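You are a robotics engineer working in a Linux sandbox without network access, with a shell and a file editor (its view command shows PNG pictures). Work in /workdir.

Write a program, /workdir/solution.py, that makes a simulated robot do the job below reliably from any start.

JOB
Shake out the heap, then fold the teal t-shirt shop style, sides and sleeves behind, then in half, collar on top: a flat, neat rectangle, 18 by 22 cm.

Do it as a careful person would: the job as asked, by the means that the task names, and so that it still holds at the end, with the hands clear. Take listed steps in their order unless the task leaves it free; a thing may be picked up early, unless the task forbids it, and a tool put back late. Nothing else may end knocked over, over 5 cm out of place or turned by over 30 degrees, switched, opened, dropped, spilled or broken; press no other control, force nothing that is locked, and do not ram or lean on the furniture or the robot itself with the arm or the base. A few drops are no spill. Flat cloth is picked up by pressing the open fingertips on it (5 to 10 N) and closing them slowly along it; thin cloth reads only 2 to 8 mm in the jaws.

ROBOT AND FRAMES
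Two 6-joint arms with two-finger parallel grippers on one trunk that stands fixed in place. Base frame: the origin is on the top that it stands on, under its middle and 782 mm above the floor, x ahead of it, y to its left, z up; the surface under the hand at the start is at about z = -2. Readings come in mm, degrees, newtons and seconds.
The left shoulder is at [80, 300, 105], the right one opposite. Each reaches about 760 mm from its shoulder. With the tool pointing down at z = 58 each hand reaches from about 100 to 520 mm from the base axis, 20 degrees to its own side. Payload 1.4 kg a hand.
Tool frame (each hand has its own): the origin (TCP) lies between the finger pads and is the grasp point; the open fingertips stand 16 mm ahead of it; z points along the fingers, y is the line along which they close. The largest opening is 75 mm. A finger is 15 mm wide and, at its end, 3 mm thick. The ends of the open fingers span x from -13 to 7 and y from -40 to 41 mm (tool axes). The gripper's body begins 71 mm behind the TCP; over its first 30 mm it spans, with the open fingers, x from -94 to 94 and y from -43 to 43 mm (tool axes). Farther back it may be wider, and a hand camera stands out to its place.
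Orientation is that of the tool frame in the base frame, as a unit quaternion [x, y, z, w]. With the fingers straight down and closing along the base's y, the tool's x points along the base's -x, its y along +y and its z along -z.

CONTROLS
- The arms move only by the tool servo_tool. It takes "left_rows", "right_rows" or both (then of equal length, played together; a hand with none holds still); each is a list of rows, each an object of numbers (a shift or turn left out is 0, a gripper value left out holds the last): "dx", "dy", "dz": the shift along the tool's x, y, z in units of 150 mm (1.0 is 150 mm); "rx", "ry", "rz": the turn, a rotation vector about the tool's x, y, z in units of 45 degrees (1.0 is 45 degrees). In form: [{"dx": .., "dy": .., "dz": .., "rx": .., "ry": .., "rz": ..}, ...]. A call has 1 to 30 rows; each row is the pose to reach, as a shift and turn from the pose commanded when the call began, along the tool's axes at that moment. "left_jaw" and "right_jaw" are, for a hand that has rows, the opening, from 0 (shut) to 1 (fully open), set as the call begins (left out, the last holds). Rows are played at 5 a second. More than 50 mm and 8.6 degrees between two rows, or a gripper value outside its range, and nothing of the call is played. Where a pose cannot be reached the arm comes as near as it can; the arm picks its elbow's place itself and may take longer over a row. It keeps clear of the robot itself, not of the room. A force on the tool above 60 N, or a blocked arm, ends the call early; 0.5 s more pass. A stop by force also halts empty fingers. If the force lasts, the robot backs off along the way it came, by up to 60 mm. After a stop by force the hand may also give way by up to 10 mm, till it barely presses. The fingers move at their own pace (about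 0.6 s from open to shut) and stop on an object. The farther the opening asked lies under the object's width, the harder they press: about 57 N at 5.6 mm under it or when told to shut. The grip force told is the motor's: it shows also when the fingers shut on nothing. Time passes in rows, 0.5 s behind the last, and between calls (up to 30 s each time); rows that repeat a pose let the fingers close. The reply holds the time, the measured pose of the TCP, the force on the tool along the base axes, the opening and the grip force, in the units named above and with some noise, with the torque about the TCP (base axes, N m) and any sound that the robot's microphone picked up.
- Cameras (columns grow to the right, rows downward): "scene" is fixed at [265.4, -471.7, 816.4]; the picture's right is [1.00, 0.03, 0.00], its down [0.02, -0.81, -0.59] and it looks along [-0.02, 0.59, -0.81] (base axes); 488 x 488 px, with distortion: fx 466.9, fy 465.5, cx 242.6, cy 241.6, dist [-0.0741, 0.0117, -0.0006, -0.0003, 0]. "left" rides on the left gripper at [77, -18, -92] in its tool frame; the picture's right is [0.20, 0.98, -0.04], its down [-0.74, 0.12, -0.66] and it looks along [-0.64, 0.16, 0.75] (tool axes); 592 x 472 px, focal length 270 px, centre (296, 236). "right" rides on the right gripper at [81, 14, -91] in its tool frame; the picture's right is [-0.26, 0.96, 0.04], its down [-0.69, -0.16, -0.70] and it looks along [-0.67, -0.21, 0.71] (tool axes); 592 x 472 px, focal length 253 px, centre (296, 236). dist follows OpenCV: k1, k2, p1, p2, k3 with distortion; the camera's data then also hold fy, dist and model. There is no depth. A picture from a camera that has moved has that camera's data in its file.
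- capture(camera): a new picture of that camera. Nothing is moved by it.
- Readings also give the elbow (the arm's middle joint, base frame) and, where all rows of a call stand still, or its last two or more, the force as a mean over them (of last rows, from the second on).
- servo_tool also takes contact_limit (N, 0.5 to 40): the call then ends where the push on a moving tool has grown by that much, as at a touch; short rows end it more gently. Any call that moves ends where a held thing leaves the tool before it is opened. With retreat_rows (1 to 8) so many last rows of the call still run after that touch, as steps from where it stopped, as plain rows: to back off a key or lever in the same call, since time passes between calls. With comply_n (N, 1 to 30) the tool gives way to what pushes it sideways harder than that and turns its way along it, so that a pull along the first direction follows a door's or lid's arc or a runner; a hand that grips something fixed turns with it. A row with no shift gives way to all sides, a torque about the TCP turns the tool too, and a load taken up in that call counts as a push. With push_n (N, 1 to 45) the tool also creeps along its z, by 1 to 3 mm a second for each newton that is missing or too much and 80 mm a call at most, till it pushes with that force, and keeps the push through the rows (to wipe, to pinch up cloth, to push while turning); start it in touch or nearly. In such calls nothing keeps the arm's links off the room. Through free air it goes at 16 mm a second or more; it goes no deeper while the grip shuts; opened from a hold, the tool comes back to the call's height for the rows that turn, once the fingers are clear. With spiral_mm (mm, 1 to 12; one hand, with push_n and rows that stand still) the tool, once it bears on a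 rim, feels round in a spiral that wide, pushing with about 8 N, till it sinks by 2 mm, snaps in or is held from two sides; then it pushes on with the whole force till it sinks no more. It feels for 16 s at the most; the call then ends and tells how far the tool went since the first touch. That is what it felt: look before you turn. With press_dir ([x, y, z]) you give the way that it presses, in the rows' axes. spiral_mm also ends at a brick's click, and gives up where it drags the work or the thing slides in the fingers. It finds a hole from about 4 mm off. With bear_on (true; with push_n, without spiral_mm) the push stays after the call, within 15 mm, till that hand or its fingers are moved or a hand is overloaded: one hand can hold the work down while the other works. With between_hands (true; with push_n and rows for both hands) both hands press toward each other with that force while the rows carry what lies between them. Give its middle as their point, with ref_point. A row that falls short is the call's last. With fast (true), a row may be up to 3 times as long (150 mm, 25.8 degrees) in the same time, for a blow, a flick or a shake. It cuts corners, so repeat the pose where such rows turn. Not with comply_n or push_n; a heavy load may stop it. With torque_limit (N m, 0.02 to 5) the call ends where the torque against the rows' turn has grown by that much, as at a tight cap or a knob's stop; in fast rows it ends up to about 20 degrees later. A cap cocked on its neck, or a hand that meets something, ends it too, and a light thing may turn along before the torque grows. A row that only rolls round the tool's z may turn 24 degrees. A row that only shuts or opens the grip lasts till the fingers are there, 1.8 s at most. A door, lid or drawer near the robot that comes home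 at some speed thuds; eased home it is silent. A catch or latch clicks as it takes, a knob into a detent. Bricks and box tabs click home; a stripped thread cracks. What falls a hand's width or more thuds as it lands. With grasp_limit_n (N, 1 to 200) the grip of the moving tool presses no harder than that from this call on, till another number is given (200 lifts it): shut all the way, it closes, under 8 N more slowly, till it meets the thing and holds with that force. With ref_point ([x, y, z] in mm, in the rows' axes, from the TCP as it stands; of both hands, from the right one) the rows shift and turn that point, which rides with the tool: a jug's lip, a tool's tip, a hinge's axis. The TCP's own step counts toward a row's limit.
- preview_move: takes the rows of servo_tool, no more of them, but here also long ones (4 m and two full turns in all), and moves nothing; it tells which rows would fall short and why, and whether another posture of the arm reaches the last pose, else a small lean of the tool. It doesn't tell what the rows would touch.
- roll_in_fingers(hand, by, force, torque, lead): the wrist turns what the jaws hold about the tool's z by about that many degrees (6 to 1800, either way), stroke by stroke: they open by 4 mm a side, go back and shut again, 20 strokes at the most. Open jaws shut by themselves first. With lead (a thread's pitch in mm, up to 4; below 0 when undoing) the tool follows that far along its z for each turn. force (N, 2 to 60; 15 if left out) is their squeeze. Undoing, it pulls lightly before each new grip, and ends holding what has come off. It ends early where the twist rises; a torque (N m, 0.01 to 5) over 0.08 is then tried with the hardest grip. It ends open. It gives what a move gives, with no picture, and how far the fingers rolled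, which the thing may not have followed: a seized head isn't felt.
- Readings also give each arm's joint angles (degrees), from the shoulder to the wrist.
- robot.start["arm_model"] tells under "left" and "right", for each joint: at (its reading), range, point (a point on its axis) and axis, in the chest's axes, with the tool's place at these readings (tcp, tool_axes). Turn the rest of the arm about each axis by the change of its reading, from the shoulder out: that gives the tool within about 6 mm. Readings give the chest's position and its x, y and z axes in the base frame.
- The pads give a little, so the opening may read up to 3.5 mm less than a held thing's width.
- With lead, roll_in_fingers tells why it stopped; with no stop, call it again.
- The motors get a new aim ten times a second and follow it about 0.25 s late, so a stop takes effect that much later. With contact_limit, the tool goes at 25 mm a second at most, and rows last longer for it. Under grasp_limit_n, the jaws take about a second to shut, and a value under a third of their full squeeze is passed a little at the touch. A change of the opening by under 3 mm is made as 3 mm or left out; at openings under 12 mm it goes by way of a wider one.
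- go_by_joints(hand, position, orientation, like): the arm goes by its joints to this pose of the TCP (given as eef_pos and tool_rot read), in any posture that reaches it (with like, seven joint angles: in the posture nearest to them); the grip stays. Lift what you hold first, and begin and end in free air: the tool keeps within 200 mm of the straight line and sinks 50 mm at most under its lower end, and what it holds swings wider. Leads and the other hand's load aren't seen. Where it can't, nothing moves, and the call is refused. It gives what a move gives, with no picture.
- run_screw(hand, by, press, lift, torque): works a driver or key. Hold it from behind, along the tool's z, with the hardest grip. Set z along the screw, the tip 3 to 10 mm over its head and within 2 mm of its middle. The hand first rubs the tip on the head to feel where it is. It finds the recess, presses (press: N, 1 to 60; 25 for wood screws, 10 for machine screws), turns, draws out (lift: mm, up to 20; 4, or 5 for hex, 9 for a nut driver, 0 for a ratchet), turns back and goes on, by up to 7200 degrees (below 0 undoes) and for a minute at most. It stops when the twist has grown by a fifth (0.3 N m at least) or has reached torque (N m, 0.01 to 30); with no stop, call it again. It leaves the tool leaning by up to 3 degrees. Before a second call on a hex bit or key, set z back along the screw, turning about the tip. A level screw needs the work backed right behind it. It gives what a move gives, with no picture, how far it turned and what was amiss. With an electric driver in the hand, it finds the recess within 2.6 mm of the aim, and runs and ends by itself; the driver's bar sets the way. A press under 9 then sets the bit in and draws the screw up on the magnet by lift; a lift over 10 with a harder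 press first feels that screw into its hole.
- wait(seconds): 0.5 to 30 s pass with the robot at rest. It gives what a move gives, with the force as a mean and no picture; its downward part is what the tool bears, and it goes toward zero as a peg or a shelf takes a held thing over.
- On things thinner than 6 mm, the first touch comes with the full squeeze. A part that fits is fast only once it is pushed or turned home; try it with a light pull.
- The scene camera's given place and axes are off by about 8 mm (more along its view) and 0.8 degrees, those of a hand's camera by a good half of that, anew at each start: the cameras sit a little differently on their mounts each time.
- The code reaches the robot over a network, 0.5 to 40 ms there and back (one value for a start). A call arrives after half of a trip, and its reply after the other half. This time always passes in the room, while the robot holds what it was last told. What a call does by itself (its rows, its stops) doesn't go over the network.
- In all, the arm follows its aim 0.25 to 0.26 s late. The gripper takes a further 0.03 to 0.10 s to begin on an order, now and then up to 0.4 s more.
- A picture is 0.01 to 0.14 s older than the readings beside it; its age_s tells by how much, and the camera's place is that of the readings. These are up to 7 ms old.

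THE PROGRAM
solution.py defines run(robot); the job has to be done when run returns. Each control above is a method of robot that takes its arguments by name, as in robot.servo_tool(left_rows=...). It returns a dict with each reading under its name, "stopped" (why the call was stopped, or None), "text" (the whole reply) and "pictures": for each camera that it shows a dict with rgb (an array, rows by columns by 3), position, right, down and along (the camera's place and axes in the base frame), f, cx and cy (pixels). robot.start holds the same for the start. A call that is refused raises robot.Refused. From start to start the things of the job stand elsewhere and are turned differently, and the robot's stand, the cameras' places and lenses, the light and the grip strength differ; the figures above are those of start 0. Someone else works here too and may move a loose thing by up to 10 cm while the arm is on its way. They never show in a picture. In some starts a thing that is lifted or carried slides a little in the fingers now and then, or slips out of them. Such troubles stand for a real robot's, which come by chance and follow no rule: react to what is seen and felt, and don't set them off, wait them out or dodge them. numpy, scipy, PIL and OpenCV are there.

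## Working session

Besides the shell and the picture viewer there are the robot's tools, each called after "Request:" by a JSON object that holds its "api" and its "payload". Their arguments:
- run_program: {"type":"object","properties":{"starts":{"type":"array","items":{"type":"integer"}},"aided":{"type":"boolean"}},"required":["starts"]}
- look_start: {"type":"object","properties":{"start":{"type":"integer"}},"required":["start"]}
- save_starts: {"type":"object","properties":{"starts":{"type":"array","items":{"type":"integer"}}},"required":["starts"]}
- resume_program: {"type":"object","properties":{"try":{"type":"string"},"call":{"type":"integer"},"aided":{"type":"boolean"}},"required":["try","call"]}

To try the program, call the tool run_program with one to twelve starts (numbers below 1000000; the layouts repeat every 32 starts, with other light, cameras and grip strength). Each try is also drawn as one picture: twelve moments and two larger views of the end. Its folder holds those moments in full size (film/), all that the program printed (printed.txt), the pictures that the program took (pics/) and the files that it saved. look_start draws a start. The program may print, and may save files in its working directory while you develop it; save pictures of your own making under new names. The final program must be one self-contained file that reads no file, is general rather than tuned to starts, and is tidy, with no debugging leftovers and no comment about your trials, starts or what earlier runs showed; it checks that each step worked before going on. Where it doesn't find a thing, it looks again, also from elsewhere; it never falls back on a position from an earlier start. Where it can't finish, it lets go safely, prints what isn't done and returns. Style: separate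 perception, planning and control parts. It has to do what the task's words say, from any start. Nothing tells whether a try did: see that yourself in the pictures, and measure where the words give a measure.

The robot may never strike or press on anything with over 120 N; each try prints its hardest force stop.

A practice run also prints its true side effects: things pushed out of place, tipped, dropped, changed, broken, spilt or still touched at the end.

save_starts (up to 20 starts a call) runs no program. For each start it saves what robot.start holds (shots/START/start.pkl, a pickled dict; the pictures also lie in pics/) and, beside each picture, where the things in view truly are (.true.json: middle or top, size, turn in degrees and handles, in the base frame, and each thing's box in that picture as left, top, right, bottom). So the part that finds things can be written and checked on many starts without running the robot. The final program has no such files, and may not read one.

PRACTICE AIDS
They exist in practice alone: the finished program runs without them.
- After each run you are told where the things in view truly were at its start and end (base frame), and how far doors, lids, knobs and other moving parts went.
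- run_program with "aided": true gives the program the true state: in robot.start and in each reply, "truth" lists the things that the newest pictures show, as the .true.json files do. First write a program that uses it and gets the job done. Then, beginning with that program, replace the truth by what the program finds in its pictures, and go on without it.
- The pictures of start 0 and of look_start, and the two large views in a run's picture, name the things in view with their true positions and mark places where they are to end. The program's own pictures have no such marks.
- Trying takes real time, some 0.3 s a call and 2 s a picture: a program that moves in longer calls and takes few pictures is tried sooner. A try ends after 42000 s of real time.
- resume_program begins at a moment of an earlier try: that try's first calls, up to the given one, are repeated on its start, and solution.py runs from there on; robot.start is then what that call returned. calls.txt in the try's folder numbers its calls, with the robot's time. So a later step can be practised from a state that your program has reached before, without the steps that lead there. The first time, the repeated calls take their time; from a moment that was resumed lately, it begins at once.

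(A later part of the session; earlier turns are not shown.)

Request:
{"api": "run_program", "payload": {"starts": [0,1,2,3,6,7,9,10,11,12,13,14], "aided": true}}

```text
start 0: the program ran to its end; ended at 227 s after 218 calls; force stops 0; side effects: none; picture: runs/016_start0/film.png
truly, at the start (base frame, mm): teal t-shirt middle [277.0, 259.0, 21.0], its own corners (two of the hem, then the upper outer ends) [[252.0, 240.0, -1.0], [235.0, 181.0, -1.0], [240.0, 177.0, 15.0], [284.0, 305.0, -1.0]], the middle of its top edge [174.0, 226.0, 2.0], 23% lying open; green napkin middle [525.0, -191.0, -2.0], its own corners [[655.0, -331.0, -2.0], [666.0, -71.0, -2.0], [404.0, -56.0, -2.0], [392.0, -316.0, -2.0]], 100% lying open; bean bowl middle [726.0, 133.0, 23.0], turned 103.0 degrees; wind-up lantern middle [793.0, -297.0, 73.0], turned 144.0 degrees; lemon half middle [746.0, -131.0, 14.0], turned 91.0 degrees
truly, at the end (base frame, mm): teal t-shirt middle [247.0, 86.0, 12.0], its own corners (two of the hem, then the upper outer ends) [[338.0, 230.0, 6.0], [227.0, 289.0, 7.0], [331.0, 7.0, -1.0], [212.0, -45.0, -1.0]], the middle of its top edge [265.0, -71.0, 0.0], 36% lying open; green napkin middle [525.0, -191.0, -2.0], its own corners [[655.0, -331.0, -2.0], [666.0, -71.0, -2.0], [404.0, -56.0, -2.0], [392.0, -316.0, -2.0]], 100% lying open
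truly, parts that move: coffee mill crank turns from 0 (shut) to 360 (open) degrees: 0 at the start, 0 to 0 on the way, 0 at the end; lantern crank turns from 0 (shut) to 360 (open) degrees: 0 at the start, 0 to 0 on the way, 0 at the end

start 1: the program ran to its end; ended at 255 s after 196 calls; force stops 0; side effects: none; picture: runs/016_start1/film.png
truly, at the start (base frame, mm): teal t-shirt middle [324.0, 247.0, 24.0], its own corners (two of the hem, then the upper outer ends) [[328.0, 249.0, -2.0], [381.0, 272.0, -2.0], [389.0, 260.0, 8.0], [287.0, 219.0, -3.0]], the middle of its top edge [417.0, 190.0, -2.0], 23% lying open; green napkin middle [570.0, -225.0, -3.0], its own corners [[695.0, -370.0, -3.0], [715.0, -111.0, -3.0], [453.0, -86.0, -3.0], [433.0, -346.0, -3.0]], 100% lying open; lantern switch middle [726.0, -332.0, 28.0], turned to 0.0 degrees (shut 0.0, open 60.0); wind-up lantern middle [759.0, -394.0, 71.0], turned -152.0 degrees; bean bowl middle [761.0, 119.0, 22.0], turned 103.0 degrees; lemon half middle [791.0, -159.0, 12.0], turned 131.0 degrees
truly, at the end (base frame, mm): teal t-shirt middle [351.0, 47.0, 3.0], its own corners (two of the hem, then the upper outer ends) [[93.0, 112.0, 0.0], [194.0, -153.0, 10.0], [477.0, -100.0, -2.0], [380.0, 213.0, -3.0]], the middle of its top edge [536.0, 115.0, 1.0], 87% lying open; green napkin middle [570.0, -225.0, -3.0], its own corners [[695.0, -370.0, -3.0], [715.0, -111.0, -3.0], [453.0, -86.0, -3.0], [433.0, -346.0, -3.0]], 100% lying open; lantern crank middle [727.0, -410.0, 183.0], turned to 0.0 degrees (shut 0.0, open 360.0); lantern switch middle [726.0, -332.0, 28.0], turned to 0.0 degrees (shut 0.0, open 60.0)
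truly, parts that move: lantern switch turns from 0 (shut) to 60 (open) degrees: 0 at the start, 0 to 0 on the way, 0 at the end; lantern crank turns from 0 (shut) to 360 (open) degrees: 0 at the start, 0 to 0 on the way, 0 at the end; coffee mill crank turns from 0 (shut) to 360 (open) degrees: 0 at the start, 0 to 0 on the way, 0 at the end

start 2: the program ran to its end; ended at 169 s after 165 calls; force stops 0; side effects: none; picture: runs/016_start2/film.png
truly, at the start (base frame, mm): teal t-shirt middle [396.0, 361.0, 18.0], its own corners (two of the hem, then the upper outer ends) [[415.0, 347.0, -5.0], [486.0, 334.0, -5.0], [455.0, 443.0, 19.0], [291.0, 367.0, -5.0]], the middle of its top edge [455.0, 271.0, -2.0], 26% lying open; green napkin middle [628.0, -136.0, -6.0], its own corners [[768.0, -265.0, -6.0], [759.0, -5.0, -6.0], [496.0, -11.0, -6.0], [505.0, -271.0, -6.0]], 100% lying open; bean bowl middle [799.0, 189.0, 19.0], turned 99.0 degrees
truly, at the end (base frame, mm): teal t-shirt middle [265.0, -10.0, 4.0], its own corners (two of the hem, then the upper outer ends) [[94.0, 181.0, -4.0], [331.0, 167.0, -5.0], [388.0, -179.0, -3.0], [391.0, 31.0, 20.0]], the middle of its top edge [218.0, -142.0, 3.0], 51% lying open; green napkin middle [628.0, -136.0, -6.0], its own corners [[768.0, -265.0, -6.0], [759.0, -5.0, -6.0], [496.0, -11.0, -6.0], [505.0, -271.0, -6.0]], 100% lying open
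truly, parts that move: lantern crank turns from 0 (shut) to 360 (open) degrees: 0 at the start, 0 to 0 on the way, 0 at the end

start 3: the program ran to its end; ended at 176 s after 169 calls; force stops 0; side effects: none; picture: runs/016_start3/film.png
truly, at the start (base frame, mm): teal t-shirt middle [401.0, 243.0, 26.0], its own corners (two of the hem, then the upper outer ends) [[421.0, 250.0, 1.0], [451.0, 286.0, 28.0], [434.0, 326.0, 0.0], [367.0, 203.0, 0.0]], the middle of its top edge [345.0, 316.0, 5.0], 20% lying open; green napkin middle [671.0, -177.0, -1.0], its own corners [[808.0, -311.0, -1.0], [807.0, -51.0, 0.0], [544.0, -48.0, -1.0], [545.0, -309.0, 0.0]], 100% lying open
truly, at the end (base frame, mm): teal t-shirt middle [255.0, 11.0, 8.0], its own corners (two of the hem, then the upper outer ends) [[496.0, 50.0, 2.0], [271.0, 194.0, 1.0], [158.0, 126.0, 0.0], [306.0, -135.0, 0.0]], the middle of its top edge [234.0, -109.0, 1.0], 59% lying open; green napkin middle [671.0, -177.0, -1.0], its own corners [[808.0, -311.0, -1.0], [807.0, -51.0, 0.0], [544.0, -48.0, -1.0], [545.0, -309.0, 0.0]], 100% lying open

start 6: the program ran to its end; ended at 159 s after 148 calls; force stops 0; side effects: none; picture: runs/016_start6/film.png
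truly, at the start (base frame, mm): teal t-shirt middle [214.0, 314.0, 20.0], its own corners (two of the hem, then the upper outer ends) [[226.0, 295.0, -5.0], [264.0, 343.0, -5.0], [290.0, 379.0, -4.0], [190.0, 230.0, -5.0]], the middle of its top edge [317.0, 319.0, -4.0], 24% lying open; green napkin middle [523.0, -138.0, -6.0], its own corners [[668.0, -263.0, -6.0], [651.0, -4.0, -6.0], [388.0, -17.0, -6.0], [405.0, -277.0, -6.0]], 100% lying open; bean bowl middle [649.0, 182.0, 19.0], turned 117.0 degrees; lantern switch middle [767.0, -152.0, 26.0], turned to 0.0 degrees (shut 0.0, open 60.0); lemon half middle [741.0, -49.0, 10.0], turned 141.0 degrees; wind-up lantern middle [823.0, -194.0, 69.0], turned -126.0 degrees
truly, at the end (base frame, mm): teal t-shirt middle [313.0, 135.0, 3.0], its own corners (two of the hem, then the upper outer ends) [[401.0, 354.0, -5.0], [252.0, 332.0, 4.0], [327.0, 2.0, -5.0], [508.0, 31.0, -2.0]], the middle of its top edge [272.0, -42.0, -5.0], 59% lying open; green napkin middle [523.0, -138.0, -6.0], its own corners [[668.0, -263.0, -6.0], [651.0, -4.0, -5.0], [388.0, -17.0, -6.0], [405.0, -277.0, -5.0]], 100% lying open; bean bowl middle [649.0, 182.0, 19.0], turned 117.0 degrees; lantern crank middle [802.0, -223.0, 180.0], turned to 0.0 degrees (shut 0.0, open 360.0); coffee mill crank middle [838.0, 194.0, 192.0], turned to 0.0 degrees (shut 0.0, open 360.0)
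truly, parts that move: lantern switch turns from 0 (shut) to 60 (open) degrees: 0 at the start, 0 to 0 on the way, 0 at the end; lantern crank turns from 0 (shut) to 360 (open) degrees: 0 at the start, 0 to 0 on the way, 0 at the end; coffee mill crank turns from 0 (shut) to 360 (open) degrees: 0 at the start, 0 to 0 on the way, 0 at the end

start 7: the program ran to its end; ended at 222 s after 191 calls; force stops 0; side effects: none; picture: runs/016_start7/film.png
truly, at the start (base frame, mm): teal t-shirt middle [313.0, 367.0, 21.0], its own corners (two of the hem, then the upper outer ends) [[386.0, 407.0, 0.0], [336.0, 466.0, 0.0], [310.0, 435.0, -1.0], [386.0, 275.0, -1.0]], the middle of its top edge [200.0, 370.0, 7.0], 24% lying open; green napkin middle [588.0, -117.0, -1.0], its own corners [[736.0, -239.0, -1.0], [712.0, 21.0, -1.0], [450.0, 0.0, -1.0], [474.0, -259.0, -1.0]], 100% lying open; bean bowl middle [716.0, 269.0, 24.0], turned 49.0 degrees
truly, at the end (base frame, mm): teal t-shirt middle [291.0, 36.0, 5.0], its own corners (two of the hem, then the upper outer ends) [[203.0, -109.0, 18.0], [449.0, -163.0, 4.0], [482.0, 141.0, -1.0], [90.0, 147.0, 11.0]], the middle of its top edge [287.0, 186.0, 0.0], 77% lying open; green napkin middle [588.0, -117.0, -1.0], its own corners [[736.0, -239.0, -1.0], [712.0, 21.0, -1.0], [450.0, 0.0, -1.0], [474.0, -259.0, -1.0]], 100% lying open; bean bowl middle [716.0, 269.0, 24.0], turned 49.0 degrees; lantern crank middle [843.0, -201.0, 185.0], turned to 0.0 degrees (shut 0.0, open 360.0); coffee mill crank middle [852.0, 184.0, 197.0], turned to 0.0 degrees (shut 0.0, open 360.0)
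truly, parts that move: coffee mill crank turns from 0 (shut) to 360 (open) degrees: 0 at the start, 0 to 0 on the way, 0 at the end; lantern crank turns from 0 (shut) to 360 (open) degrees: 0 at the start, 0 to 0 on the way, 0 at the end; coffee mill drawer slides from 0 (shut) to 75 (open) mm: 0 at the start, 0 to 0 on the way, 0 at the end

start 9: the program ran to its end; ended at 157 s after 153 calls; force stops 2, the hardest at 204 N; side effects: chair2 was pushed out of place; picture: runs/016_start9/film.png
truly, at the start (base frame, mm): teal t-shirt middle [332.0, 241.0, 27.0], its own corners (two of the hem, then the upper outer ends) [[389.0, 195.0, -3.0], [362.0, 229.0, -4.0], [299.0, 266.0, -4.0], [419.0, 223.0, -3.0]], the middle of its top edge [343.0, 362.0, -3.0], 20% lying open; green napkin middle [476.0, -303.0, -4.0], its own corners [[594.0, -453.0, -4.0], [625.0, -194.0, -4.0], [364.0, -160.0, -4.0], [334.0, -418.0, -4.0]], 100% lying open; lemon half middle [709.0, -255.0, 11.0], turned 47.0 degrees; lantern crank middle [730.0, -475.0, 181.0], turned to 0.0 degrees (shut 0.0, open 360.0); bean bowl middle [682.0, 70.0, 21.0], turned 54.0 degrees; lantern switch middle [768.0, -407.0, 27.0], turned to 0.0 degrees (shut 0.0, open 60.0); wind-up lantern middle [765.0, -477.0, 70.0], turned 177.0 degrees
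truly, at the end (base frame, mm): teal t-shirt middle [306.0, 114.0, 2.0], its own corners (two of the hem, then the upper outer ends) [[172.0, -128.0, -3.0], [409.0, -26.0, 7.0], [393.0, 293.0, 0.0], [449.0, 29.0, 0.0]], the middle of its top edge [364.0, 277.0, -3.0], 54% lying open; green napkin middle [476.0, -303.0, -4.0], its own corners [[594.0, -453.0, -4.0], [625.0, -194.0, -4.0], [364.0, -160.0, -4.0], [334.0, -418.0, -4.0]], 100% lying open; lantern crank middle [730.0, -475.0, 181.0], turned to 0.0 degrees (shut 0.0, open 360.0)
truly, parts that move: lantern crank turns from 0 (shut) to 360 (open) degrees: 0 at the start, 0 to 0 on the way, 0 at the end; lantern switch turns from 0 (shut) to 60 (open) degrees: 0 at the start, 0 to 0 on the way, 0 at the end; coffee mill crank turns from 0 (shut) to 360 (open) degrees: 0 at the start, 0 to 0 on the way, 0 at the end

start 10: the program ran to its end; ended at 249 s after 193 calls; force stops 0; side effects: none; picture: runs/016_start10/film.png
truly, at the start (base frame, mm): teal t-shirt middle [325.0, 268.0, 28.0], its own corners (two of the hem, then the upper outer ends) [[389.0, 312.0, 21.0], [311.0, 338.0, 18.0], [316.0, 348.0, 0.0], [387.0, 307.0, 0.0]], the middle of its top edge [318.0, 276.0, 2.0], 19% lying open; green napkin middle [490.0, -224.0, 0.0], its own corners [[612.0, -371.0, 0.0], [637.0, -112.0, 0.0], [375.0, -83.0, 0.0], [350.0, -342.0, 0.0]], 100% lying open; lantern crank middle [676.0, -331.0, 186.0], turned to 0.0 degrees (shut 0.0, open 360.0); wind-up lantern middle [712.0, -329.0, 74.0], turned -178.0 degrees; lantern switch middle [709.0, -259.0, 31.0], turned to 0.0 degrees (shut 0.0, open 60.0); bean bowl middle [666.0, 114.0, 25.0], turned 114.0 degrees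; lemon half middle [709.0, -154.0, 15.0], turned 131.0 degrees
truly, at the end (base frame, mm): teal t-shirt middle [259.0, 62.0, 12.0], its own corners (two of the hem, then the upper outer ends) [[211.0, -146.0, 3.0], [422.0, 54.0, 12.0], [237.0, 333.0, 12.0], [300.0, -113.0, 7.0]], the middle of its top edge [349.0, 127.0, 4.0], 47% lying open; green napkin middle [490.0, -224.0, 0.0], its own corners [[612.0, -371.0, 0.0], [637.0, -112.0, 0.0], [375.0, -83.0, 0.0], [350.0, -342.0, 0.0]], 100% lying open; lantern crank middle [676.0, -331.0, 186.0], turned to 0.0 degrees (shut 0.0, open 360.0)
truly, parts that move: lantern crank turns from 0 (shut) to 360 (open) degrees: 0 at the start, 0 to 0 on the way, 0 at the end; lantern switch turns from 0 (shut) to 60 (open) degrees: 0 at the start, 0 to 0 on the way, 0 at the end; coffee mill crank turns from 0 (shut) to 360 (open) degrees: -0 at the start, -0 to -0 on the way, -0 at the end

start 11: the program ran to its end; ended at 262 s after 213 calls; force stops 0; side effects: none; picture: runs/016_start11/film.png
truly, at the start (base frame, mm): teal t-shirt middle [344.0, 350.0, 25.0], its own corners (two of the hem, then the upper outer ends) [[373.0, 395.0, -4.0], [344.0, 379.0, -4.0], [315.0, 339.0, -5.0], [361.0, 417.0, -4.0]], the middle of its top edge [225.0, 345.0, -4.0], 20% lying open; green napkin middle [586.0, -187.0, -5.0], its own corners [[719.0, -324.0, -5.0], [725.0, -64.0, -5.0], [462.0, -55.0, -5.0], [456.0, -315.0, -5.0]], 100% lying open; bean bowl middle [710.0, 191.0, 20.0], turned 146.0 degrees; lantern crank middle [798.0, -237.0, 180.0], turned to 0.0 degrees (shut 0.0, open 360.0); wind-up lantern middle [828.0, -256.0, 69.0], turned 149.0 degrees
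truly, at the end (base frame, mm): teal t-shirt middle [284.0, -24.0, 4.0], its own corners (two of the hem, then the upper outer ends) [[214.0, -206.0, 11.0], [322.0, -232.0, -4.0], [527.0, 44.0, 5.0], [98.0, 110.0, 11.0]], the middle of its top edge [293.0, 165.0, -2.0], 73% lying open; green napkin middle [586.0, -187.0, -5.0], its own corners [[719.0, -324.0, -5.0], [725.0, -64.0, -5.0], [462.0, -55.0, -5.0], [456.0, -315.0, -5.0]], 100% lying open; lantern crank middle [798.0, -237.0, 180.0], turned to 0.0 degrees (shut 0.0, open 360.0); bean bowl middle [710.0, 191.0, 20.0], turned 146.0 degrees
truly, parts that move: lantern crank turns from 0 (shut) to 360 (open) degrees: 0 at the start, 0 to 0 on the way, 0 at the end

start 12: the program ran to its end; ended at 190 s after 161 calls; force stops 0; side effects: none; picture: runs/016_start12/film.png
truly, at the start (base frame, mm): teal t-shirt middle [309.0, 220.0, 25.0], its own corners (two of the hem, then the upper outer ends) [[345.0, 162.0, -2.0], [339.0, 206.0, 15.0], [397.0, 235.0, -3.0], [229.0, 154.0, -3.0]], the middle of its top edge [340.0, 314.0, 3.0], 20% lying open; green napkin middle [542.0, -290.0, -3.0], its own corners [[666.0, -434.0, -3.0], [687.0, -175.0, -3.0], [425.0, -151.0, -3.0], [404.0, -410.0, -3.0]], 100% lying open; lemon half middle [773.0, -217.0, 13.0], turned 133.0 degrees; wind-up lantern middle [786.0, -384.0, 71.0], turned 118.0 degrees; bean bowl middle [704.0, 41.0, 22.0], turned 86.0 degrees; near right chair middle [580.0, 223.0, -257.0], turned -4.0 degrees
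truly, at the end (base frame, mm): teal t-shirt middle [326.0, 60.0, 5.0], its own corners (two of the hem, then the upper outer ends) [[152.0, 95.0, 12.0], [172.0, -131.0, 17.0], [501.0, -110.0, 5.0], [327.0, 181.0, -3.0]], the middle of its top edge [500.0, 140.0, -2.0], 75% lying open; green napkin middle [542.0, -290.0, -3.0], its own corners [[666.0, -434.0, -3.0], [687.0, -175.0, -3.0], [425.0, -151.0, -3.0], [404.0, -410.0, -3.0]], 100% lying open; lantern crank middle [770.0, -353.0, 183.0], turned to 0.0 degrees (shut 0.0, open 360.0); bean bowl middle [704.0, 41.0, 22.0], turned 86.0 degrees
truly, parts that move: lantern crank turns from 0 (shut) to 360 (open) degrees: 0 at the start, 0 to 0 on the way, 0 at the end; coffee mill drawer slides from 0 (shut) to 75 (open) mm: 0 at the start, 0 to 0 on the way, 0 at the end

start 13: the program ran to its end; ended at 243 s after 195 calls; force stops 0; side effects: none; picture: runs/016_start13/film.png
truly, at the start (base frame, mm): teal t-shirt middle [444.0, 301.0, 18.0], its own corners (two of the hem, then the upper outer ends) [[459.0, 311.0, -8.0], [412.0, 357.0, -8.0], [380.0, 383.0, 0.0], [521.0, 332.0, 5.0]], the middle of its top edge [485.0, 375.0, -6.0], 22% lying open; green napkin middle [673.0, -181.0, -9.0], its own corners [[810.0, -315.0, -9.0], [808.0, -54.0, -9.0], [545.0, -52.0, -9.0], [547.0, -312.0, -9.0]], 100% lying open
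truly, at the end (base frame, mm): teal t-shirt middle [320.0, 155.0, 11.0], its own corners (two of the hem, then the upper outer ends) [[303.0, 65.0, -8.0], [299.0, 63.0, 0.0], [240.0, 140.0, -8.0], [234.0, 281.0, -3.0]], the middle of its top edge [458.0, 207.0, -8.0], 30% lying open

start 14: the program ran to its end; ended at 175 s after 156 calls; force stops 4, the hardest at 145 N; side effects: none; picture: runs/016_start14/film.png
truly, at the start (base frame, mm): teal t-shirt middle [335.0, 335.0, 28.0], its own corners (two of the hem, then the upper outer ends) [[372.0, 317.0, 1.0], [373.0, 384.0, 1.0], [363.0, 411.0, 13.0], [341.0, 251.0, 1.0]], the middle of its top edge [389.0, 414.0, 2.0], 21% lying open; green napkin middle [621.0, -149.0, 0.0], its own corners [[757.0, -284.0, 0.0], [756.0, -23.0, 0.0], [493.0, -21.0, 0.0], [494.0, -281.0, 0.0]], 100% lying open; bean bowl middle [775.0, 125.0, 25.0], turned 67.0 degrees
truly, at the end (base frame, mm): teal t-shirt middle [295.0, 9.0, 16.0], its own corners (two of the hem, then the upper outer ends) [[300.0, -83.0, 2.0], [297.0, -237.0, 5.0], [353.0, 59.0, 2.0], [331.0, 190.0, 23.0]], the middle of its top edge [191.0, 143.0, 6.0], 47% lying open; green napkin middle [621.0, -149.0, 0.0], its own corners [[757.0, -284.0, 0.0], [756.0, -23.0, 0.0], [493.0, -21.0, 0.0], [494.0, -281.0, 0.0]], 100% lying open
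```

```bash
cd /workdir; for s in 0 1 2 3 6 7 9 10 11 12 13 14; do echo "== $s"; grep -E "^(LOOK|PLAN|SETBACK|Trace)|  !" runs/016_start$s/log.txt | sed -e 's/array//g; s/  */ /g; s/left/L/g; s/right/R/g' -e "s/['(){}]//g" | awk '/^LOOK/{printf "\n#%s a%s c%s e%s %s %s", $2,$4,$6,$8,$10,$12; next} /^PLAN/{printf " > %s", $2; next} {printf " | %s", substr($0,1,150)}'; echo; done
```

```text
== 0

#27 a0.24 c0.24 e0.17 None 338 > draw
#52 a0.40 c0.39 e0.24 None 119 > draw
#69 a0.39 c0.38 e0.21 None 86 > ends |  ! stopped in row 1 R hand: the held thing L the tool; the commanded pose is now the measured one | SETBACK a move ended early [ ~~~~~~~~^^^^^^^^^^^^^,  ~~~~~~~~~~^^^^^^^^^^^^^^^^^^^,  ~~~~~~~~^^^^^^^^^^^^^^^^^^^^^^^^^^^^^^^^^^^^^^^^^^^^^^^^^^^^^^^^^
#89 a0.39 c0.38 e0.25 None 244 > ends
#119 a0.35 c0.34 e0.21 None 66 > ends |  ! stopped in row 1 L hand: the held thing L the tool; the commanded pose is now the measured one | SETBACK a move ended early [ ~~~~~~~~^^^^^^^^^^^^^,  ~~~~~~~~~~^^^^^^^^^^^^^^^^^^^,  ~~~~~~~~^^^^^^^^^^^^^^^^^^^^^^^^^^^^^^^^^^^^^^^^^^^^^^^^^^^^^^^^^
#142 a0.35 c0.33 e0.19 None 77 > ends
#172 a0.37 c0.36 e0.19 None 86 > ends |  ! stopped in row 1 L hand: the held thing L the tool; the commanded pose is now the measured one | SETBACK a move ended early [ ~~~~~~~~^^^^^^^^^^^^^,  ~~~~~~~~~~^^^^^^^^^^^^^^^^^^^,  ~~~~~~~~^^^^^^^^^^^^^^^^^^^^^^^^^^^^^^^^^^^^^^^^^^^^^^^^^^^^^^^^^
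#195 a0.37 c0.36 e0.20 None 87 > ends |  ! stopped in row 1 L hand: the held thing L the tool; the commanded pose is now the measured one | SETBACK a move ended early [ ~~~~~~~~^^^^^^^^^^^^^,  ~~~~~~~~~~^^^^^^^^^^^^^^^^^^^,  ~~~~~~~~^^^^^^^^^^^^^^^^^^^^^^^^^^^^^^^^^^^^^^^^^^^^^^^^^^^^^^^^^
#218 a c e  
== 1

#27 a0.23 c0.23 e0.16 None 271 > draw
#45 a0.34 c0.33 e0.15 None 66 > draw
#62 a0.32 c0.31 e0.20 None 78 > ends |  ! stopped in row 1 L hand: the held thing L the tool; the commanded pose is now the measured one | SETBACK a move ended early [ ~~~~~~~~^^^^^^^^^^^^^,  ~~~~~~~~~~^^^^^^^^^^^^^^^^^^^,  ~~~~~~~~^^^^^^^^^^^^^^^^^^^^^^^^^^^^^^^^^^^^^^^^^^^^^^^^^^^^^^^^^
#79 a0.32 c0.31 e0.22 None 76 > ends
#106 a0.49 c0.48 e0.41 None 43 > corners
#131 a0.81 c0.84 e0.50 True 116 > sleeves
#157 a0.48 c0.43 e0.35 None 200 > hem
#180 a0.92 c0.93 e0.73 True 200 > final |  ! stopped in row 1 R hand: the held thing L the tool; the commanded pose is now the measured one | SETBACK a move ended early [ ~~~~~~~~^^^^^^^^^^^^^,  ~~~~~~~~~~^^^^^^^^^^^^^^^^^^^,  ~~~~~~~~^^^^^^^^^^^^^^^^^^^^^^^^^^^^^^^^^^^^^^^^^^^^^^^^^^^^^^^^^
#196 a c e  
== 2

#27 a0.27 c0.34 e0.17 None 86 > draw
#48 a0.33 c0.31 e0.25 None 355 > draw
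#68 a0.45 c0.44 e0.22 None 253 > corners |  ! stopped in row 1 L hand: the held thing L the tool; the commanded pose is now the measured one | SETBACK a move ended early [ ~~~~~~~~^^^^^^^^^^^^^,  ~~~~~~~~~~^^^^^^^^^^^^^^^^^^^,  ~~~~~~~~^^^^^^^^^^^^^^^^^^^^^^^^^^^^^^^^^^^^^^^^^^^^^^^^^^^^^^^^^
#85 a0.45 c0.44 e0.22 None 251 > corners |  ! stopped in row 1 L hand: the held thing L the tool; the commanded pose is now the measured one | SETBACK a move ended early [ ~~~~~~~~^^^^^^^^^^^^^,  ~~~~~~~~~~^^^^^^^^^^^^^^^^^^^,  ~~~~~~~~^^^^^^^^^^^^^^^^^^^^^^^^^^^^^^^^^^^^^^^^^^^^^^^^^^^^^^^^^
#102 a0.45 c0.43 e0.21 None 249 > corners |  ! L hand out of reach, approached as far as the arm can: row 20 row 20: the arm would meet the robots body; short by 9.0 mm and 1.0 degrees | SETBACK a move ended early [ ~~~~~~~~^^^^^^^^^^^^^,  ~~~~~~~~~~^^^^^^^^^^^^^^^^^^^^^^^^^^^^^^^^^^^^^^^^^^^^^^^^^^^^^^^^^^^^^^^^^^^^^^^^^^^^^^^^^^^,  ~
#136 a0.50 c0.49 e0.27 None 69 > corners |  ! L hand out of reach, approached as far as the arm can: row 1 row 1: the arm would meet the robots body; short by 17.0 mm and 1.0 degrees | SETBACK a move ended early [ ~~~~~~~~^^^^^^^^^^^^^,  ~~~~~~~~~~^^^^^^^^^^^^^^^^^^^,  ~~~~~~~~^^^^^^^^^^^^^^^^^^^^^^^^^^^^^^^^^^^^^^^^^^^^^^^^^^^^^^^^^
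#151 a0.51 c0.48 e0.32 None 83 > corners | SETBACK the way is not clear [ ~~~~~~~~^^^^^^^^^^^^^,  ~~~~~~~~~~^^^^^^^^^^^^^^^^^^^,  ~~~~~~~~~~^^^^^^^^^^^^^^^^^^^^^^^^^^^^^^^^^^^^^^^^^^^^^^^^^^^^^
#158 a0.51 c0.48 e0.32 None 82 > corners | SETBACK the way is not clear [ ~~~~~~~~^^^^^^^^^^^^^,  ~~~~~~~~~~^^^^^^^^^^^^^^^^^^^,  ~~~~~~~~~~^^^^^^^^^^^^^^^^^^^^^^^^^^^^^^^^^^^^^^^^^^^^^^^^^^^^^
#165 a c e  
== 3

#24 a0.21 c0.20 e0.15 None 291 > draw
#41 a0.34 c0.32 e0.23 None 287 > draw |  ! stopped in row 1 R hand: the held thing L the tool; the commanded pose is now the measured one | SETBACK a move ended early [ ~~~~~~~~~~^^^^^^^^^^^^^^,  ~~~~~~~~~~^^^^^^^^^^^^^^,  ~~~~~~~~^^^^^^^^^^^^^^^^^^^^^^^^^^^^^^^^^^^^^^^^^^^^^^^^^^^^^^^^^^^
#54 a0.34 c0.33 e0.24 None 277 > draw |  ! stopped in row 1 R hand: the held thing L the tool; the commanded pose is now the measured one | SETBACK a move ended early [ ~~~~~~~~~~^^^^^^^^^^^^^^,  ~~~~~~~~~~^^^^^^^^^^^^^^,  ~~~~~~~~^^^^^^^^^^^^^^^^^^^^^^^^^^^^^^^^^^^^^^^^^^^^^^^^^^^^^^^^^^^
#67 a0.30 c0.29 e0.18 None 87 > draw |  ! stopped in row 1 R hand: the held thing L the tool; the commanded pose is now the measured one | SETBACK a move ended early [ ~~~~~~~~~~^^^^^^^^^^^^^^,  ~~~~~~~~~~^^^^^^^^^^^^^^,  ~~~~~~~~^^^^^^^^^^^^^^^^^^^^^^^^^^^^^^^^^^^^^^^^^^^^^^^^^^^^^^^^^^^
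#80 a0.33 c0.33 e0.24 None 277 > draw
#104 a0.46 c0.43 e0.29 None 356 > corners |  ! stopped in row 1 L hand: the held thing L the tool; the commanded pose is now the measured one | SETBACK a move ended early [ ~~~~~~~~^^^^^^^^^^^^^,  ~~~~~~~~~~^^^^^^^^^^^^^^^^^^^,  ~~~~~~~~^^^^^^^^^^^^^^^^^^^^^^^^^^^^^^^^^^^^^^^^^^^^^^^^^^^^^^^^^
#126 a0.46 c0.43 e0.30 None 356 > corners |  ! stopped in row 1 L hand: the held thing L the tool; the commanded pose is now the measured one | SETBACK a move ended early [ ~~~~~~~~^^^^^^^^^^^^^,  ~~~~~~~~~~^^^^^^^^^^^^^^^^^^^,  ~~~~~~~~^^^^^^^^^^^^^^^^^^^^^^^^^^^^^^^^^^^^^^^^^^^^^^^^^^^^^^^^^
#148 a0.46 c0.43 e0.30 None 355 > corners
#169 a c e  
== 6

#27 a0.25 c0.29 e0.16 None 48 > draw
#44 a0.34 c0.33 e0.24 None 15 > draw |  ! stopped in row 1 L hand: the held thing L the tool; the commanded pose is now the measured one | SETBACK a move ended early [ ~~~~~~~~~~^^^^^^^^^^^^^^,  ~~~~~~~~~~^^^^^^^^^^^^^^,  ~~~~~~~~^^^^^^^^^^^^^^^^^^^^^^^^^^^^^^^^^^^^^^^^^^^^^^^^^^^^^^^^^^^
#57 a0.34 c0.32 e0.23 None 18 > draw |  ! stopped in row 1 L hand: the held thing L the tool; the commanded pose is now the measured one | SETBACK a move ended early [ ~~~~~~~~~~^^^^^^^^^^^^^^,  ~~~~~~~~~~^^^^^^^^^^^^^^,  ~~~~~~~~^^^^^^^^^^^^^^^^^^^^^^^^^^^^^^^^^^^^^^^^^^^^^^^^^^^^^^^^^^^
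#70 a0.34 c0.32 e0.23 None 19 > draw |  ! stopped in row 1 L hand: the held thing L the tool; the commanded pose is now the measured one | SETBACK a move ended early [ ~~~~~~~~~~^^^^^^^^^^^^^^,  ~~~~~~~~~~^^^^^^^^^^^^^^,  ~~~~~~~~^^^^^^^^^^^^^^^^^^^^^^^^^^^^^^^^^^^^^^^^^^^^^^^^^^^^^^^^^^^
#83 a0.34 c0.32 e0.23 None 20 > draw |  ! stopped in row 1 L hand: the held thing L the tool; the commanded pose is now the measured one | SETBACK a move ended early [ ~~~~~~~~~~^^^^^^^^^^^^^^,  ~~~~~~~~~~^^^^^^^^^^^^^^,  ~~~~~~~~^^^^^^^^^^^^^^^^^^^^^^^^^^^^^^^^^^^^^^^^^^^^^^^^^^^^^^^^^^^
#96 a0.34 c0.32 e0.23 None 21 > draw
#114 a0.35 c0.34 e0.20 None 277 > ends
#136 a0.62 c0.67 e0.50 True 89 > side |  ! R hand out of reach, approached as far as the arm can: row 5 row 5: the arm cant take that pose from this posture; short by 12.0 mm and 2.0 degrees | SETBACK a move ended early [ ~~~~~~~~^^^^^^^^^^^^^,  ~~~~~~~~~~^^^^^^^^^^^^^^^^^^^,  ~~~~~~~~~~^^^^^^^^^^^^^^^^^^^^^^^^^^^^^^^^^^^^^^^^^^^^^^^^^^^^^^^
#148 a c e  
== 7

#27 a0.25 c0.36 e0.16 None 24 > draw
#44 a0.36 c0.35 e0.21 None 292 > draw
#64 a0.37 c0.36 e0.18 None 254 > ends |  ! stopped in row 1 R hand: the held thing L the tool; the commanded pose is now the measured one | SETBACK a move ended early [ ~~~~~~~~^^^^^^^^^^^^^,  ~~~~~~~~~~^^^^^^^^^^^^^^^^^^^,  ~~~~~~~~^^^^^^^^^^^^^^^^^^^^^^^^^^^^^^^^^^^^^^^^^^^^^^^^^^^^^^^^^
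#83 a0.37 c0.36 e0.24 None 351 > ends |  ! stopped in row 1 L hand: the held thing L the tool; the commanded pose is now the measured one | SETBACK a move ended early [ ~~~~~~~~^^^^^^^^^^^^^,  ~~~~~~~~~~^^^^^^^^^^^^^^^^^^^,  ~~~~~~~~^^^^^^^^^^^^^^^^^^^^^^^^^^^^^^^^^^^^^^^^^^^^^^^^^^^^^^^^^
#102 a0.37 c0.34 e0.22 None 342 > ends |  ! stopped in row 1 L hand: the held thing L the tool; the commanded pose is now the measured one | SETBACK a move ended early [ ~~~~~~~~^^^^^^^^^^^^^,  ~~~~~~~~~~^^^^^^^^^^^^^^^^^^^,  ~~~~~~~~^^^^^^^^^^^^^^^^^^^^^^^^^^^^^^^^^^^^^^^^^^^^^^^^^^^^^^^^^
#121 a0.37 c0.35 e0.22 None 350 > ends
#147 a0.51 c0.49 e0.24 None 248 > corners
#173 a0.78 c0.77 e0.42 True 274 > sleeves |  ! stopped in row 1 L hand: the held thing L the tool; the commanded pose is now the measured one | SETBACK a move ended early [ ~~~~~~~~^^^^^^^^^^^^^,  ~~~~~~~~~~^^^^^^^^^^^^^^^^^^^,  ~~~~~~~~^^^^^^^^^^^^^^^^^^^^^^^^^^^^^^^^^^^^^^^^^^^^^^^^^^^^^^^^^
#191 a c e  
== 9

#24 a0.20 c0.19 e0.17 None 259 > draw |  ! stopped in row 3 L hand: the force on the tool passed its limit at 204 N the readings are from after the stop; the commanded pose is now the measur | SETBACK a move ended early [ ~~~~~~~~~~^^^^^^^^^^^^^^,  ~~~~~~~~~~^^^^^^^^^^^^^^,  ~~~~~~~~~~^^^^^^^^^^^^^^^^^^^^^^^^^^^^^^^^^^^^^^^^^^^^^^^^^^^^^^^^^
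#35 a0.20 c0.19 e0.15 None 24 > draw |  ! stopped in row 3 L hand: the force on the tool passed its limit at 70 N the readings are from after the stop; the commanded pose is now the measure | SETBACK a move ended early [ ~~~~~~~~~~^^^^^^^^^^^^^^,  ~~~~~~~~~~^^^^^^^^^^^^^^,  ~~~~~~~~~~^^^^^^^^^^^^^^^^^^^^^^^^^^^^^^^^^^^^^^^^^^^^^^^^^^^^^^^^^
#49 a0.21 c0.20 e0.17 None 168 > draw |  ! the L forearm leant on something, up to 8 N |  ! the L forearm leant on something, up to 8 N |  ! the L forearm leant on something, up to 6 N
#66 a0.36 c0.35 e0.24 None 10 > draw
#84 a0.39 c0.39 e0.21 None 289 > ends |  ! stopped in row 1 R hand: the held thing L the tool; the commanded pose is now the measured one | SETBACK a move ended early [ ~~~~~~~~^^^^^^^^^^^^^,  ~~~~~~~~~~^^^^^^^^^^^^^^^^^^^,  ~~~~~~~~^^^^^^^^^^^^^^^^^^^^^^^^^^^^^^^^^^^^^^^^^^^^^^^^^^^^^^^^^
#101 a0.40 c0.40 e0.23 None 290 > corners | SETBACK the shirt has been moved [ ~~~~~~~~^^^^^^^^^^^^^,  ~~~~~~~~~~^^^^^^^^^^^^^^^^^^^,  ~~~~~~~~~~~~~~~~~~^^^^^^^^^^^^^^^^^^^^^^, <run_path>.Setbac
#114 a0.40 c0.40 e0.23 None 290 > corners | SETBACK the shirt has been moved [ ~~~~~~~~^^^^^^^^^^^^^,  ~~~~~~~~~~^^^^^^^^^^^^^^^^^^^,  ~~~~~~~~~~~~~~~~~~^^^^^^^^^^^^^^^^^^^^^^, <run_path>.Setbac
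#127 a0.39 c0.39 e0.24 None 291 > ends
#153 a c e  
== 10

#24 a0.18 c0.18 e0.17 None 194 > draw
#42 a0.21 c0.23 e0.22 None 239 > draw
#62 a0.38 c0.38 e0.21 None 83 > ends
#90 a0.76 c0.72 e0.49 True 348 > turn | SETBACK the way is not clear [ ~~~~~~~~^^^^^^^^^^^^^,  ~~~~~~~~~~^^^^^^^^^^^^^^^^^^^^^^^^^^^^^^^^^^^^^^^^^^^^^^^^^^^^^^^^^^^^^^^^^^^^^^^^^^^^^^^^^^^, 
#118 a0.25 c0.24 e0.16 None 98 > draw
#136 a0.34 c0.33 e0.22 None 291 > draw |  ! stopped in row 1 R hand: the held thing L the tool; the commanded pose is now the measured one | SETBACK a move ended early [ ~~~~~~~~~~^^^^^^^^^^^^^^,  ~~~~~~~~~~^^^^^^^^^^^^^^,  ~~~~~~~~^^^^^^^^^^^^^^^^^^^^^^^^^^^^^^^^^^^^^^^^^^^^^^^^^^^^^^^^^^^
#149 a0.33 c0.32 e0.21 None 292 > draw
#166 a0.39 c0.39 e0.20 None 173 > ends
#193 a c e  
== 11

#27 a0.22 c0.30 e0.16 None 116 > draw
#45 a0.37 c0.36 e0.21 None 165 > draw
#63 a0.45 c0.45 e0.25 None 282 > corners
#92 a0.69 c0.71 e0.35 True 141 > sleeves
#124 a0.51 c0.47 e0.22 None 109 > corners | SETBACK there is no room to lay the shirt down [ ~~~~~~~~^^^^^^^^^^^^^,  ~~~~~~~~^^^^^^^^^^^^^^^^^^, <run_path>.Setback: there is no room to lay the s
#156 a0.42 c0.42 e0.28 None 104 > corners |  ! stopped in row 1 L hand: the held thing L the tool; the commanded pose is now the measured one | SETBACK a move ended early [ ~~~~~~~~^^^^^^^^^^^^^,  ~~~~~~~~~~^^^^^^^^^^^^^^^^^^^,  ~~~~~~~~^^^^^^^^^^^^^^^^^^^^^^^^^^^^^^^^^^^^^^^^^^^^^^^^^^^^^^^^^
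#173 a0.42 c0.42 e0.29 None 102 > corners |  ! stopped in row 1 L hand: the held thing L the tool; the commanded pose is now the measured one | SETBACK a move ended early [ ~~~~~~~~^^^^^^^^^^^^^,  ~~~~~~~~~~^^^^^^^^^^^^^^^^^^^,  ~~~~~~~~^^^^^^^^^^^^^^^^^^^^^^^^^^^^^^^^^^^^^^^^^^^^^^^^^^^^^^^^^
#189 a0.42 c0.42 e0.29 None 101 > corners |  ! R hand out of reach, approached as far as the arm can: row 19 row 19: the arm would meet the robots body; short by 4.0 mm and 0.0 degrees | SETBACK a move ended early [ ~~~~~~~~^^^^^^^^^^^^^,  ~~~~~~~~~~^^^^^^^^^^^^^^^^^^^^^^^^^^^^^^^^^^^^^^^^^^^^^^^^^^^^^^^^^^^^^^^^^^^^^^^^^^^^^^^^^^^,  ~
#213 a c e  
== 12

#24 a0.21 c0.20 e0.13 None 206 > draw
#41 a0.36 c0.35 e0.24 None 176 > draw |  ! stopped in row 1 R hand: the held thing L the tool; the commanded pose is now the measured one | SETBACK a move ended early [ ~~~~~~~~~~^^^^^^^^^^^^^^,  ~~~~~~~~~~^^^^^^^^^^^^^^,  ~~~~~~~~^^^^^^^^^^^^^^^^^^^^^^^^^^^^^^^^^^^^^^^^^^^^^^^^^^^^^^^^^^^
#55 a0.36 c0.35 e0.23 None 176 > draw |  ! stopped in row 1 R hand: the held thing L the tool; the commanded pose is now the measured one | SETBACK a move ended early [ ~~~~~~~~~~^^^^^^^^^^^^^^,  ~~~~~~~~~~^^^^^^^^^^^^^^,  ~~~~~~~~^^^^^^^^^^^^^^^^^^^^^^^^^^^^^^^^^^^^^^^^^^^^^^^^^^^^^^^^^^^
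#68 a0.35 c0.35 e0.24 None 176 > draw |  ! stopped in row 1 R hand: the held thing L the tool; the commanded pose is now the measured one | SETBACK a move ended early [ ~~~~~~~~~~^^^^^^^^^^^^^^,  ~~~~~~~~~~^^^^^^^^^^^^^^,  ~~~~~~~~^^^^^^^^^^^^^^^^^^^^^^^^^^^^^^^^^^^^^^^^^^^^^^^^^^^^^^^^^^^
#81 a0.35 c0.35 e0.22 None 177 > draw
#98 a0.32 c0.31 e0.19 None 174 > ends
#125 a0.71 c0.68 e0.50 False 347 > hem
#149 a0.78 c0.78 e0.49 True 200 > side |  ! L hand out of reach, approached as far as the arm can: row 9 row 9: the arm cant take that pose from this posture; short by 12.0 mm and 4.0 degrees | SETBACK a move ended early [ ~~~~~~~~^^^^^^^^^^^^^,  ~~~~~~~~~~^^^^^^^^^^^^^^^^^^^,  ~~~~~~~~~~^^^^^^^^^^^^^^^^^^^^^^^^^^^^^^^^^^^^^^^^^^^^^^^^^^^^^^^
#161 a c e  
== 13

#27 a0.24 c0.23 e0.15 None 118 > draw
#45 a0.39 c0.36 e0.20 None 324 > draw |  ! stopped in row 1 R hand: the held thing L the tool; the commanded pose is now the measured one | SETBACK a move ended early [ ~~~~~~~~~~^^^^^^^^^^^^^^,  ~~~~~~~~~~^^^^^^^^^^^^^^,  ~~~~~~~~^^^^^^^^^^^^^^^^^^^^^^^^^^^^^^^^^^^^^^^^^^^^^^^^^^^^^^^^^^^
#59 a0.39 c0.36 e0.21 None 324 > draw
#77 a0.40 c0.39 e0.22 None 105 > ends
#104 a0.55 c0.52 e0.23 None 258 > corners
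#128 a0.68 c0.74 e0.37 True 30 > side | SETBACK the way is not clear [ ~~~~~~~~^^^^^^^^^^^^^,  ~~~~~~~~~~~^^^^^^^^^^^^^^^^^^^^^,  ~~~~~~~~^^^^^^^^^^^^^^^^^^^^^^^^^^^^^^^^^^^^^^^^^^^^^^^^^^^^
#158 a0.58 c0.56 e0.26 None 209 > corners |  ! stopped in row 1 L hand: the held thing L the tool; the commanded pose is now the measured one | SETBACK a move ended early [ ~~~~~~~~^^^^^^^^^^^^^,  ~~~~~~~~~~^^^^^^^^^^^^^^^^^^^,  ~~~~~~~~^^^^^^^^^^^^^^^^^^^^^^^^^^^^^^^^^^^^^^^^^^^^^^^^^^^^^^^^^
#181 a0.33 c0.35 e0.18 None 181 > draw | SETBACK the shirt has been moved [ ~~~~~~~~~~^^^^^^^^^^^^^^,  ~~~~~~~~~~^^^^^^^^^^^^^^,  ~~~~~~~~~~~~~~~~~~^^^^^^^^^^^^^^^^^^^^^^, <run_path>.Setback:
#195 a c e  
== 14

#27 a0.23 c0.23 e0.20 None 137 > draw
#47 a0.34 c0.33 e0.22 None 256 > draw
#64 a0.44 c0.45 e0.29 None 230 > corners |  ! stopped in row 1 R hand: the held thing L the tool; the commanded pose is now the measured one | SETBACK a move ended early [ ~~~~~~~~^^^^^^^^^^^^^,  ~~~~~~~~~~^^^^^^^^^^^^^^^^^^^,  ~~~~~~~~^^^^^^^^^^^^^^^^^^^^^^^^^^^^^^^^^^^^^^^^^^^^^^^^^^^^^^^^^ |  ! stopped in row 2 L hand: the force on the tool passed its limit at 74 N the readings are from after the stop; the commanded pose is now the measure | SETBACK a move ended early [ File "solution.py", line 1067, in look,  File "solution.py", line 1042, in travel,  File "solution.py", line 1024, in pla |  ! stopped in row 7 R hand: the force on the tool passed its limit at 71 N the readings are from after the stop; the commanded pose is now the measure
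#87 a0.23 c0.22 e0.19 None 113 > draw |  ! stopped in row 3 L hand: the force on the tool passed its limit at 145 N the readings are from after the stop; the commanded pose is now the measur | SETBACK a move ended early [ ~~~~~~~~~~^^^^^^^^^^^^^^,  ~~~~~~~~~~^^^^^^^^^^^^^^,  ~~~~~~~~^^^^^^^^^^^^^^^^^^^^^^^^^^^^^^^^^^^^^^^^^^^^^^^^^^^^^^^^^^^
#99 a0.23 c0.22 e0.19 None 114 > draw
#123 a0.43 c0.41 e0.31 None 182 > draw |  ! stopped in row 4 R hand: the force on the tool passed its limit at 82 N the readings are from after the stop; the commanded pose is now the measure | SETBACK a move ended early [ ~~~~~~~~~~^^^^^^^^^^^^^^,  ~~~~~~~~~~^^^^^^^^^^^^^^,  ~~~~~~~~^^^^^^^^^^^^^^^^^^^^^^^^^^^^^^^^^^^^^^^^^^^^^^^^^^^^^^^^^^^
#138 a0.43 c0.41 e0.30 None -1 > draw
#156 a c e  
```

```bash
cd /workdir && c(){ grep -E "^  #($2) " runs/016_start$1/log.txt | cut -d'|' -f1 | sed 's/ w[0-9]* L/ L/'; echo; }; c 6 '4[89]|5[0-4]|10[0-6]'; c 12 '4[5-9]|5[0-2]'; c 9 '2[0-9]|3[0-2]|39|40'; c 14 '7[2-9]|8[0-6]|9[1-3]|12[7-9]|13[01]'; grep -h -A8 "Traceback\|held thing" runs/016_start6/calls.txt | head -5; sed -n 49,53p runs/016_start6/calls.txt | cut -c1-300
```

```text
  #48 t42.5 w279 l[250 -60 21] F[-1 -1 8] w21.8 r[429 -214 326] F[-1 -0 1] w0.0 
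  #49 t43.6 w297 l[251 -60 21] F[1 -3 9] w44.5 r[429 -214 326] F[-1 1 1] w45.2 
  #50 t44.3 w308 l[251 -60 21] F[2 -2 9] w44.5 r[429 -214 326] F[-0 -1 0] w45.2 
  #51 t45.4 w322 l[250 -57 90] F[-0 0 -1] w44.5 r[429 -214 326] F[-0 -1 -0] w45.2 
  #52 t48.3 w324 l[275 123 354] F[2 1 2] w0.0 r[272 -127 353] F[1 -0 2] w0.0 
  #100 t93.5 w646 l[267 -60 14] F[-2 -0 29] w21.8 r[430 -215 326] F[-1 -0 -2] w0.0 
  #101 t99.0 w756 l[264 -60 14] F[-2 2 28] w8.5 r[430 -215 326] F[-2 0 -3] w0.0 
  #102 t99.7 w774 l[264 -60 14] F[-3 1 28] w8.5 r[430 -215 326] F[-2 0 -2] w0.0 
  #103 t100.7 w798 l[267 -62 19] F[-3 2 10] w7.8 r[430 -215 326] F[-2 -0 -3] w0.0 
  #104 t101.8 w828 l[267 -62 20] F[-3 2 11] w7.8 r[300 -280 329] F[0 2 -2] w0.0 
  #105 t108.3 w951 l[282 36 194] F[2 -1 2] w7.1 r[300 -279 329] F[-0 1 -0] w0.0 
  #106 t110.2 w987 l[276 246 33] F[3 -1 1] w6.8 r[300 -279 329] F[-1 0 -0] w0.0 

  #45 t42.7 w308 l[432 214 328] F[-0 -0 0] w0.0 r[262 -118 13] F[1 0 17] w44.5 
  #46 t44.3 w324 l[432 214 328] F[0 -0 -1] w0.0 r[260 -117 14] F[-0 -0 3] w19.1 
  #47 t45.5 w335 l[432 214 328] F[-0 -0 -0] w45.5 r[270 -117 14] F[3 2 4] w44.9 
  #48 t46.2 w342 l[432 214 328] F[0 -1 1] w45.5 r[270 -117 14] F[2 1 5] w44.9 
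  #49 t47.3 w351 l[432 214 328] F[-1 1 -1] w45.5 r[262 -119 88] F[1 -0 -2] w45.0 
  #50 t50.0 w353 l[274 125 354] F[1 -0 1] w0.0 r[274 -125 355] F[-0 1 -2] w0.0 

  #22 t13.7 w17 l[326 342 299] F[2 0 2] w0.0 r[328 -343 302] F[-0 0 -1] w0.0 
  #25 t15.1 w19 l[332 350 202] F[-1 -1 -2] w43.7 r[328 -343 302] F[-1 -1 -1] w0.0 
  #26 t16.0 w20 l[332 351 202] F[-1 -0 -2] w43.7 r[328 -343 302] F[-0 0 0] w44.6 
  #27 t17.3 w21 l[274 125 356] F[-0 -0 -1] w0.0 r[273 -126 358] F[0 -0 1] w0.0 
  #30 t18.4 w23 l[431 213 331] F[-1 -1 -3] w0.0 r[430 -215 331] F[-2 1 -2] w0.0 

  #72 t79.4 w737 l[187 -79 21] F[0 -3 5] w45.2 r[293 -257 16] F[3 0 4] w45.2 
  #73 t83.1 w813 l[271 116 364] F[-1 -10 -3] w2.3 r[269 -116 365] F[0 9 1] w3.4 
  #76 t84.1 w836 l[412 156 358] F[-2 -41 -2] w2.3 r[406 -162 364] F[-2 41 -3] w3.6 
  #79 t85.2 w855 l[346 166 382] F[-0 -20 -0] w1.7 r[339 -187 376] F[2 17 1] w2.1 
  #80 t87.1 w882 l[301 182 174] F[-2 -33 0] w1.7 r[296 -201 170] F[-0 30 0] w2.1 
  #81 t88.4 w907 l[316 195 155] F[-2 -2 0] w45.2 r[311 -217 153] F[1 -1 1] w44.5 
  #82 t89.6 w911 l[290 112 326] F[-2 1 -3] w0.0 r[285 -111 325] F[-1 -1 -1] w0.0 
  #85 t90.7 w913 l[442 210 316] F[-0 -1 2] w0.0 r[442 -210 317] F[1 0 0] w0.0 
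  #91 t96.4 w941 l[331 32 19] F[-2 2 1] w44.3 r[442 -211 316] F[-0 1 -0] w45.4 
  #92 t97.1 w950 l[331 32 19] F[-3 1 -1] w44.3 r[442 -211 316] F[1 0 0] w45.4 
  #93 t98.2 w961 l[334 29 91] F[0 -0 -0] w44.3 r[442 -211 316] F[-0 0 -1] w45.4 
  #127 t140.2 w1309 l[299 116 331] F[1 -0 0] w45.2 r[305 -183 16] F[-2 -1 1] w44.3 
  #128 t141.0 w1310 l[299 116 331] F[0 -0 1] w45.2 r[305 -183 16] F[-2 -1 2] w44.3 
  #129 t142.1 w1314 l[299 116 331] F[-0 -1 0] w45.2 r[305 -182 89] F[0 1 -1] w44.3 
  #130 t145.0 w1316 l[269 131 356] F[2 -0 2] w0.0 r[275 -124 354] F[1 0 -0] w0.0 

49 43.6 s servo_tool
50 44.3 s servo_tool
51 45.4 s servo_tool
52 48.3 s servo_tool
53 48.3 s capture
```

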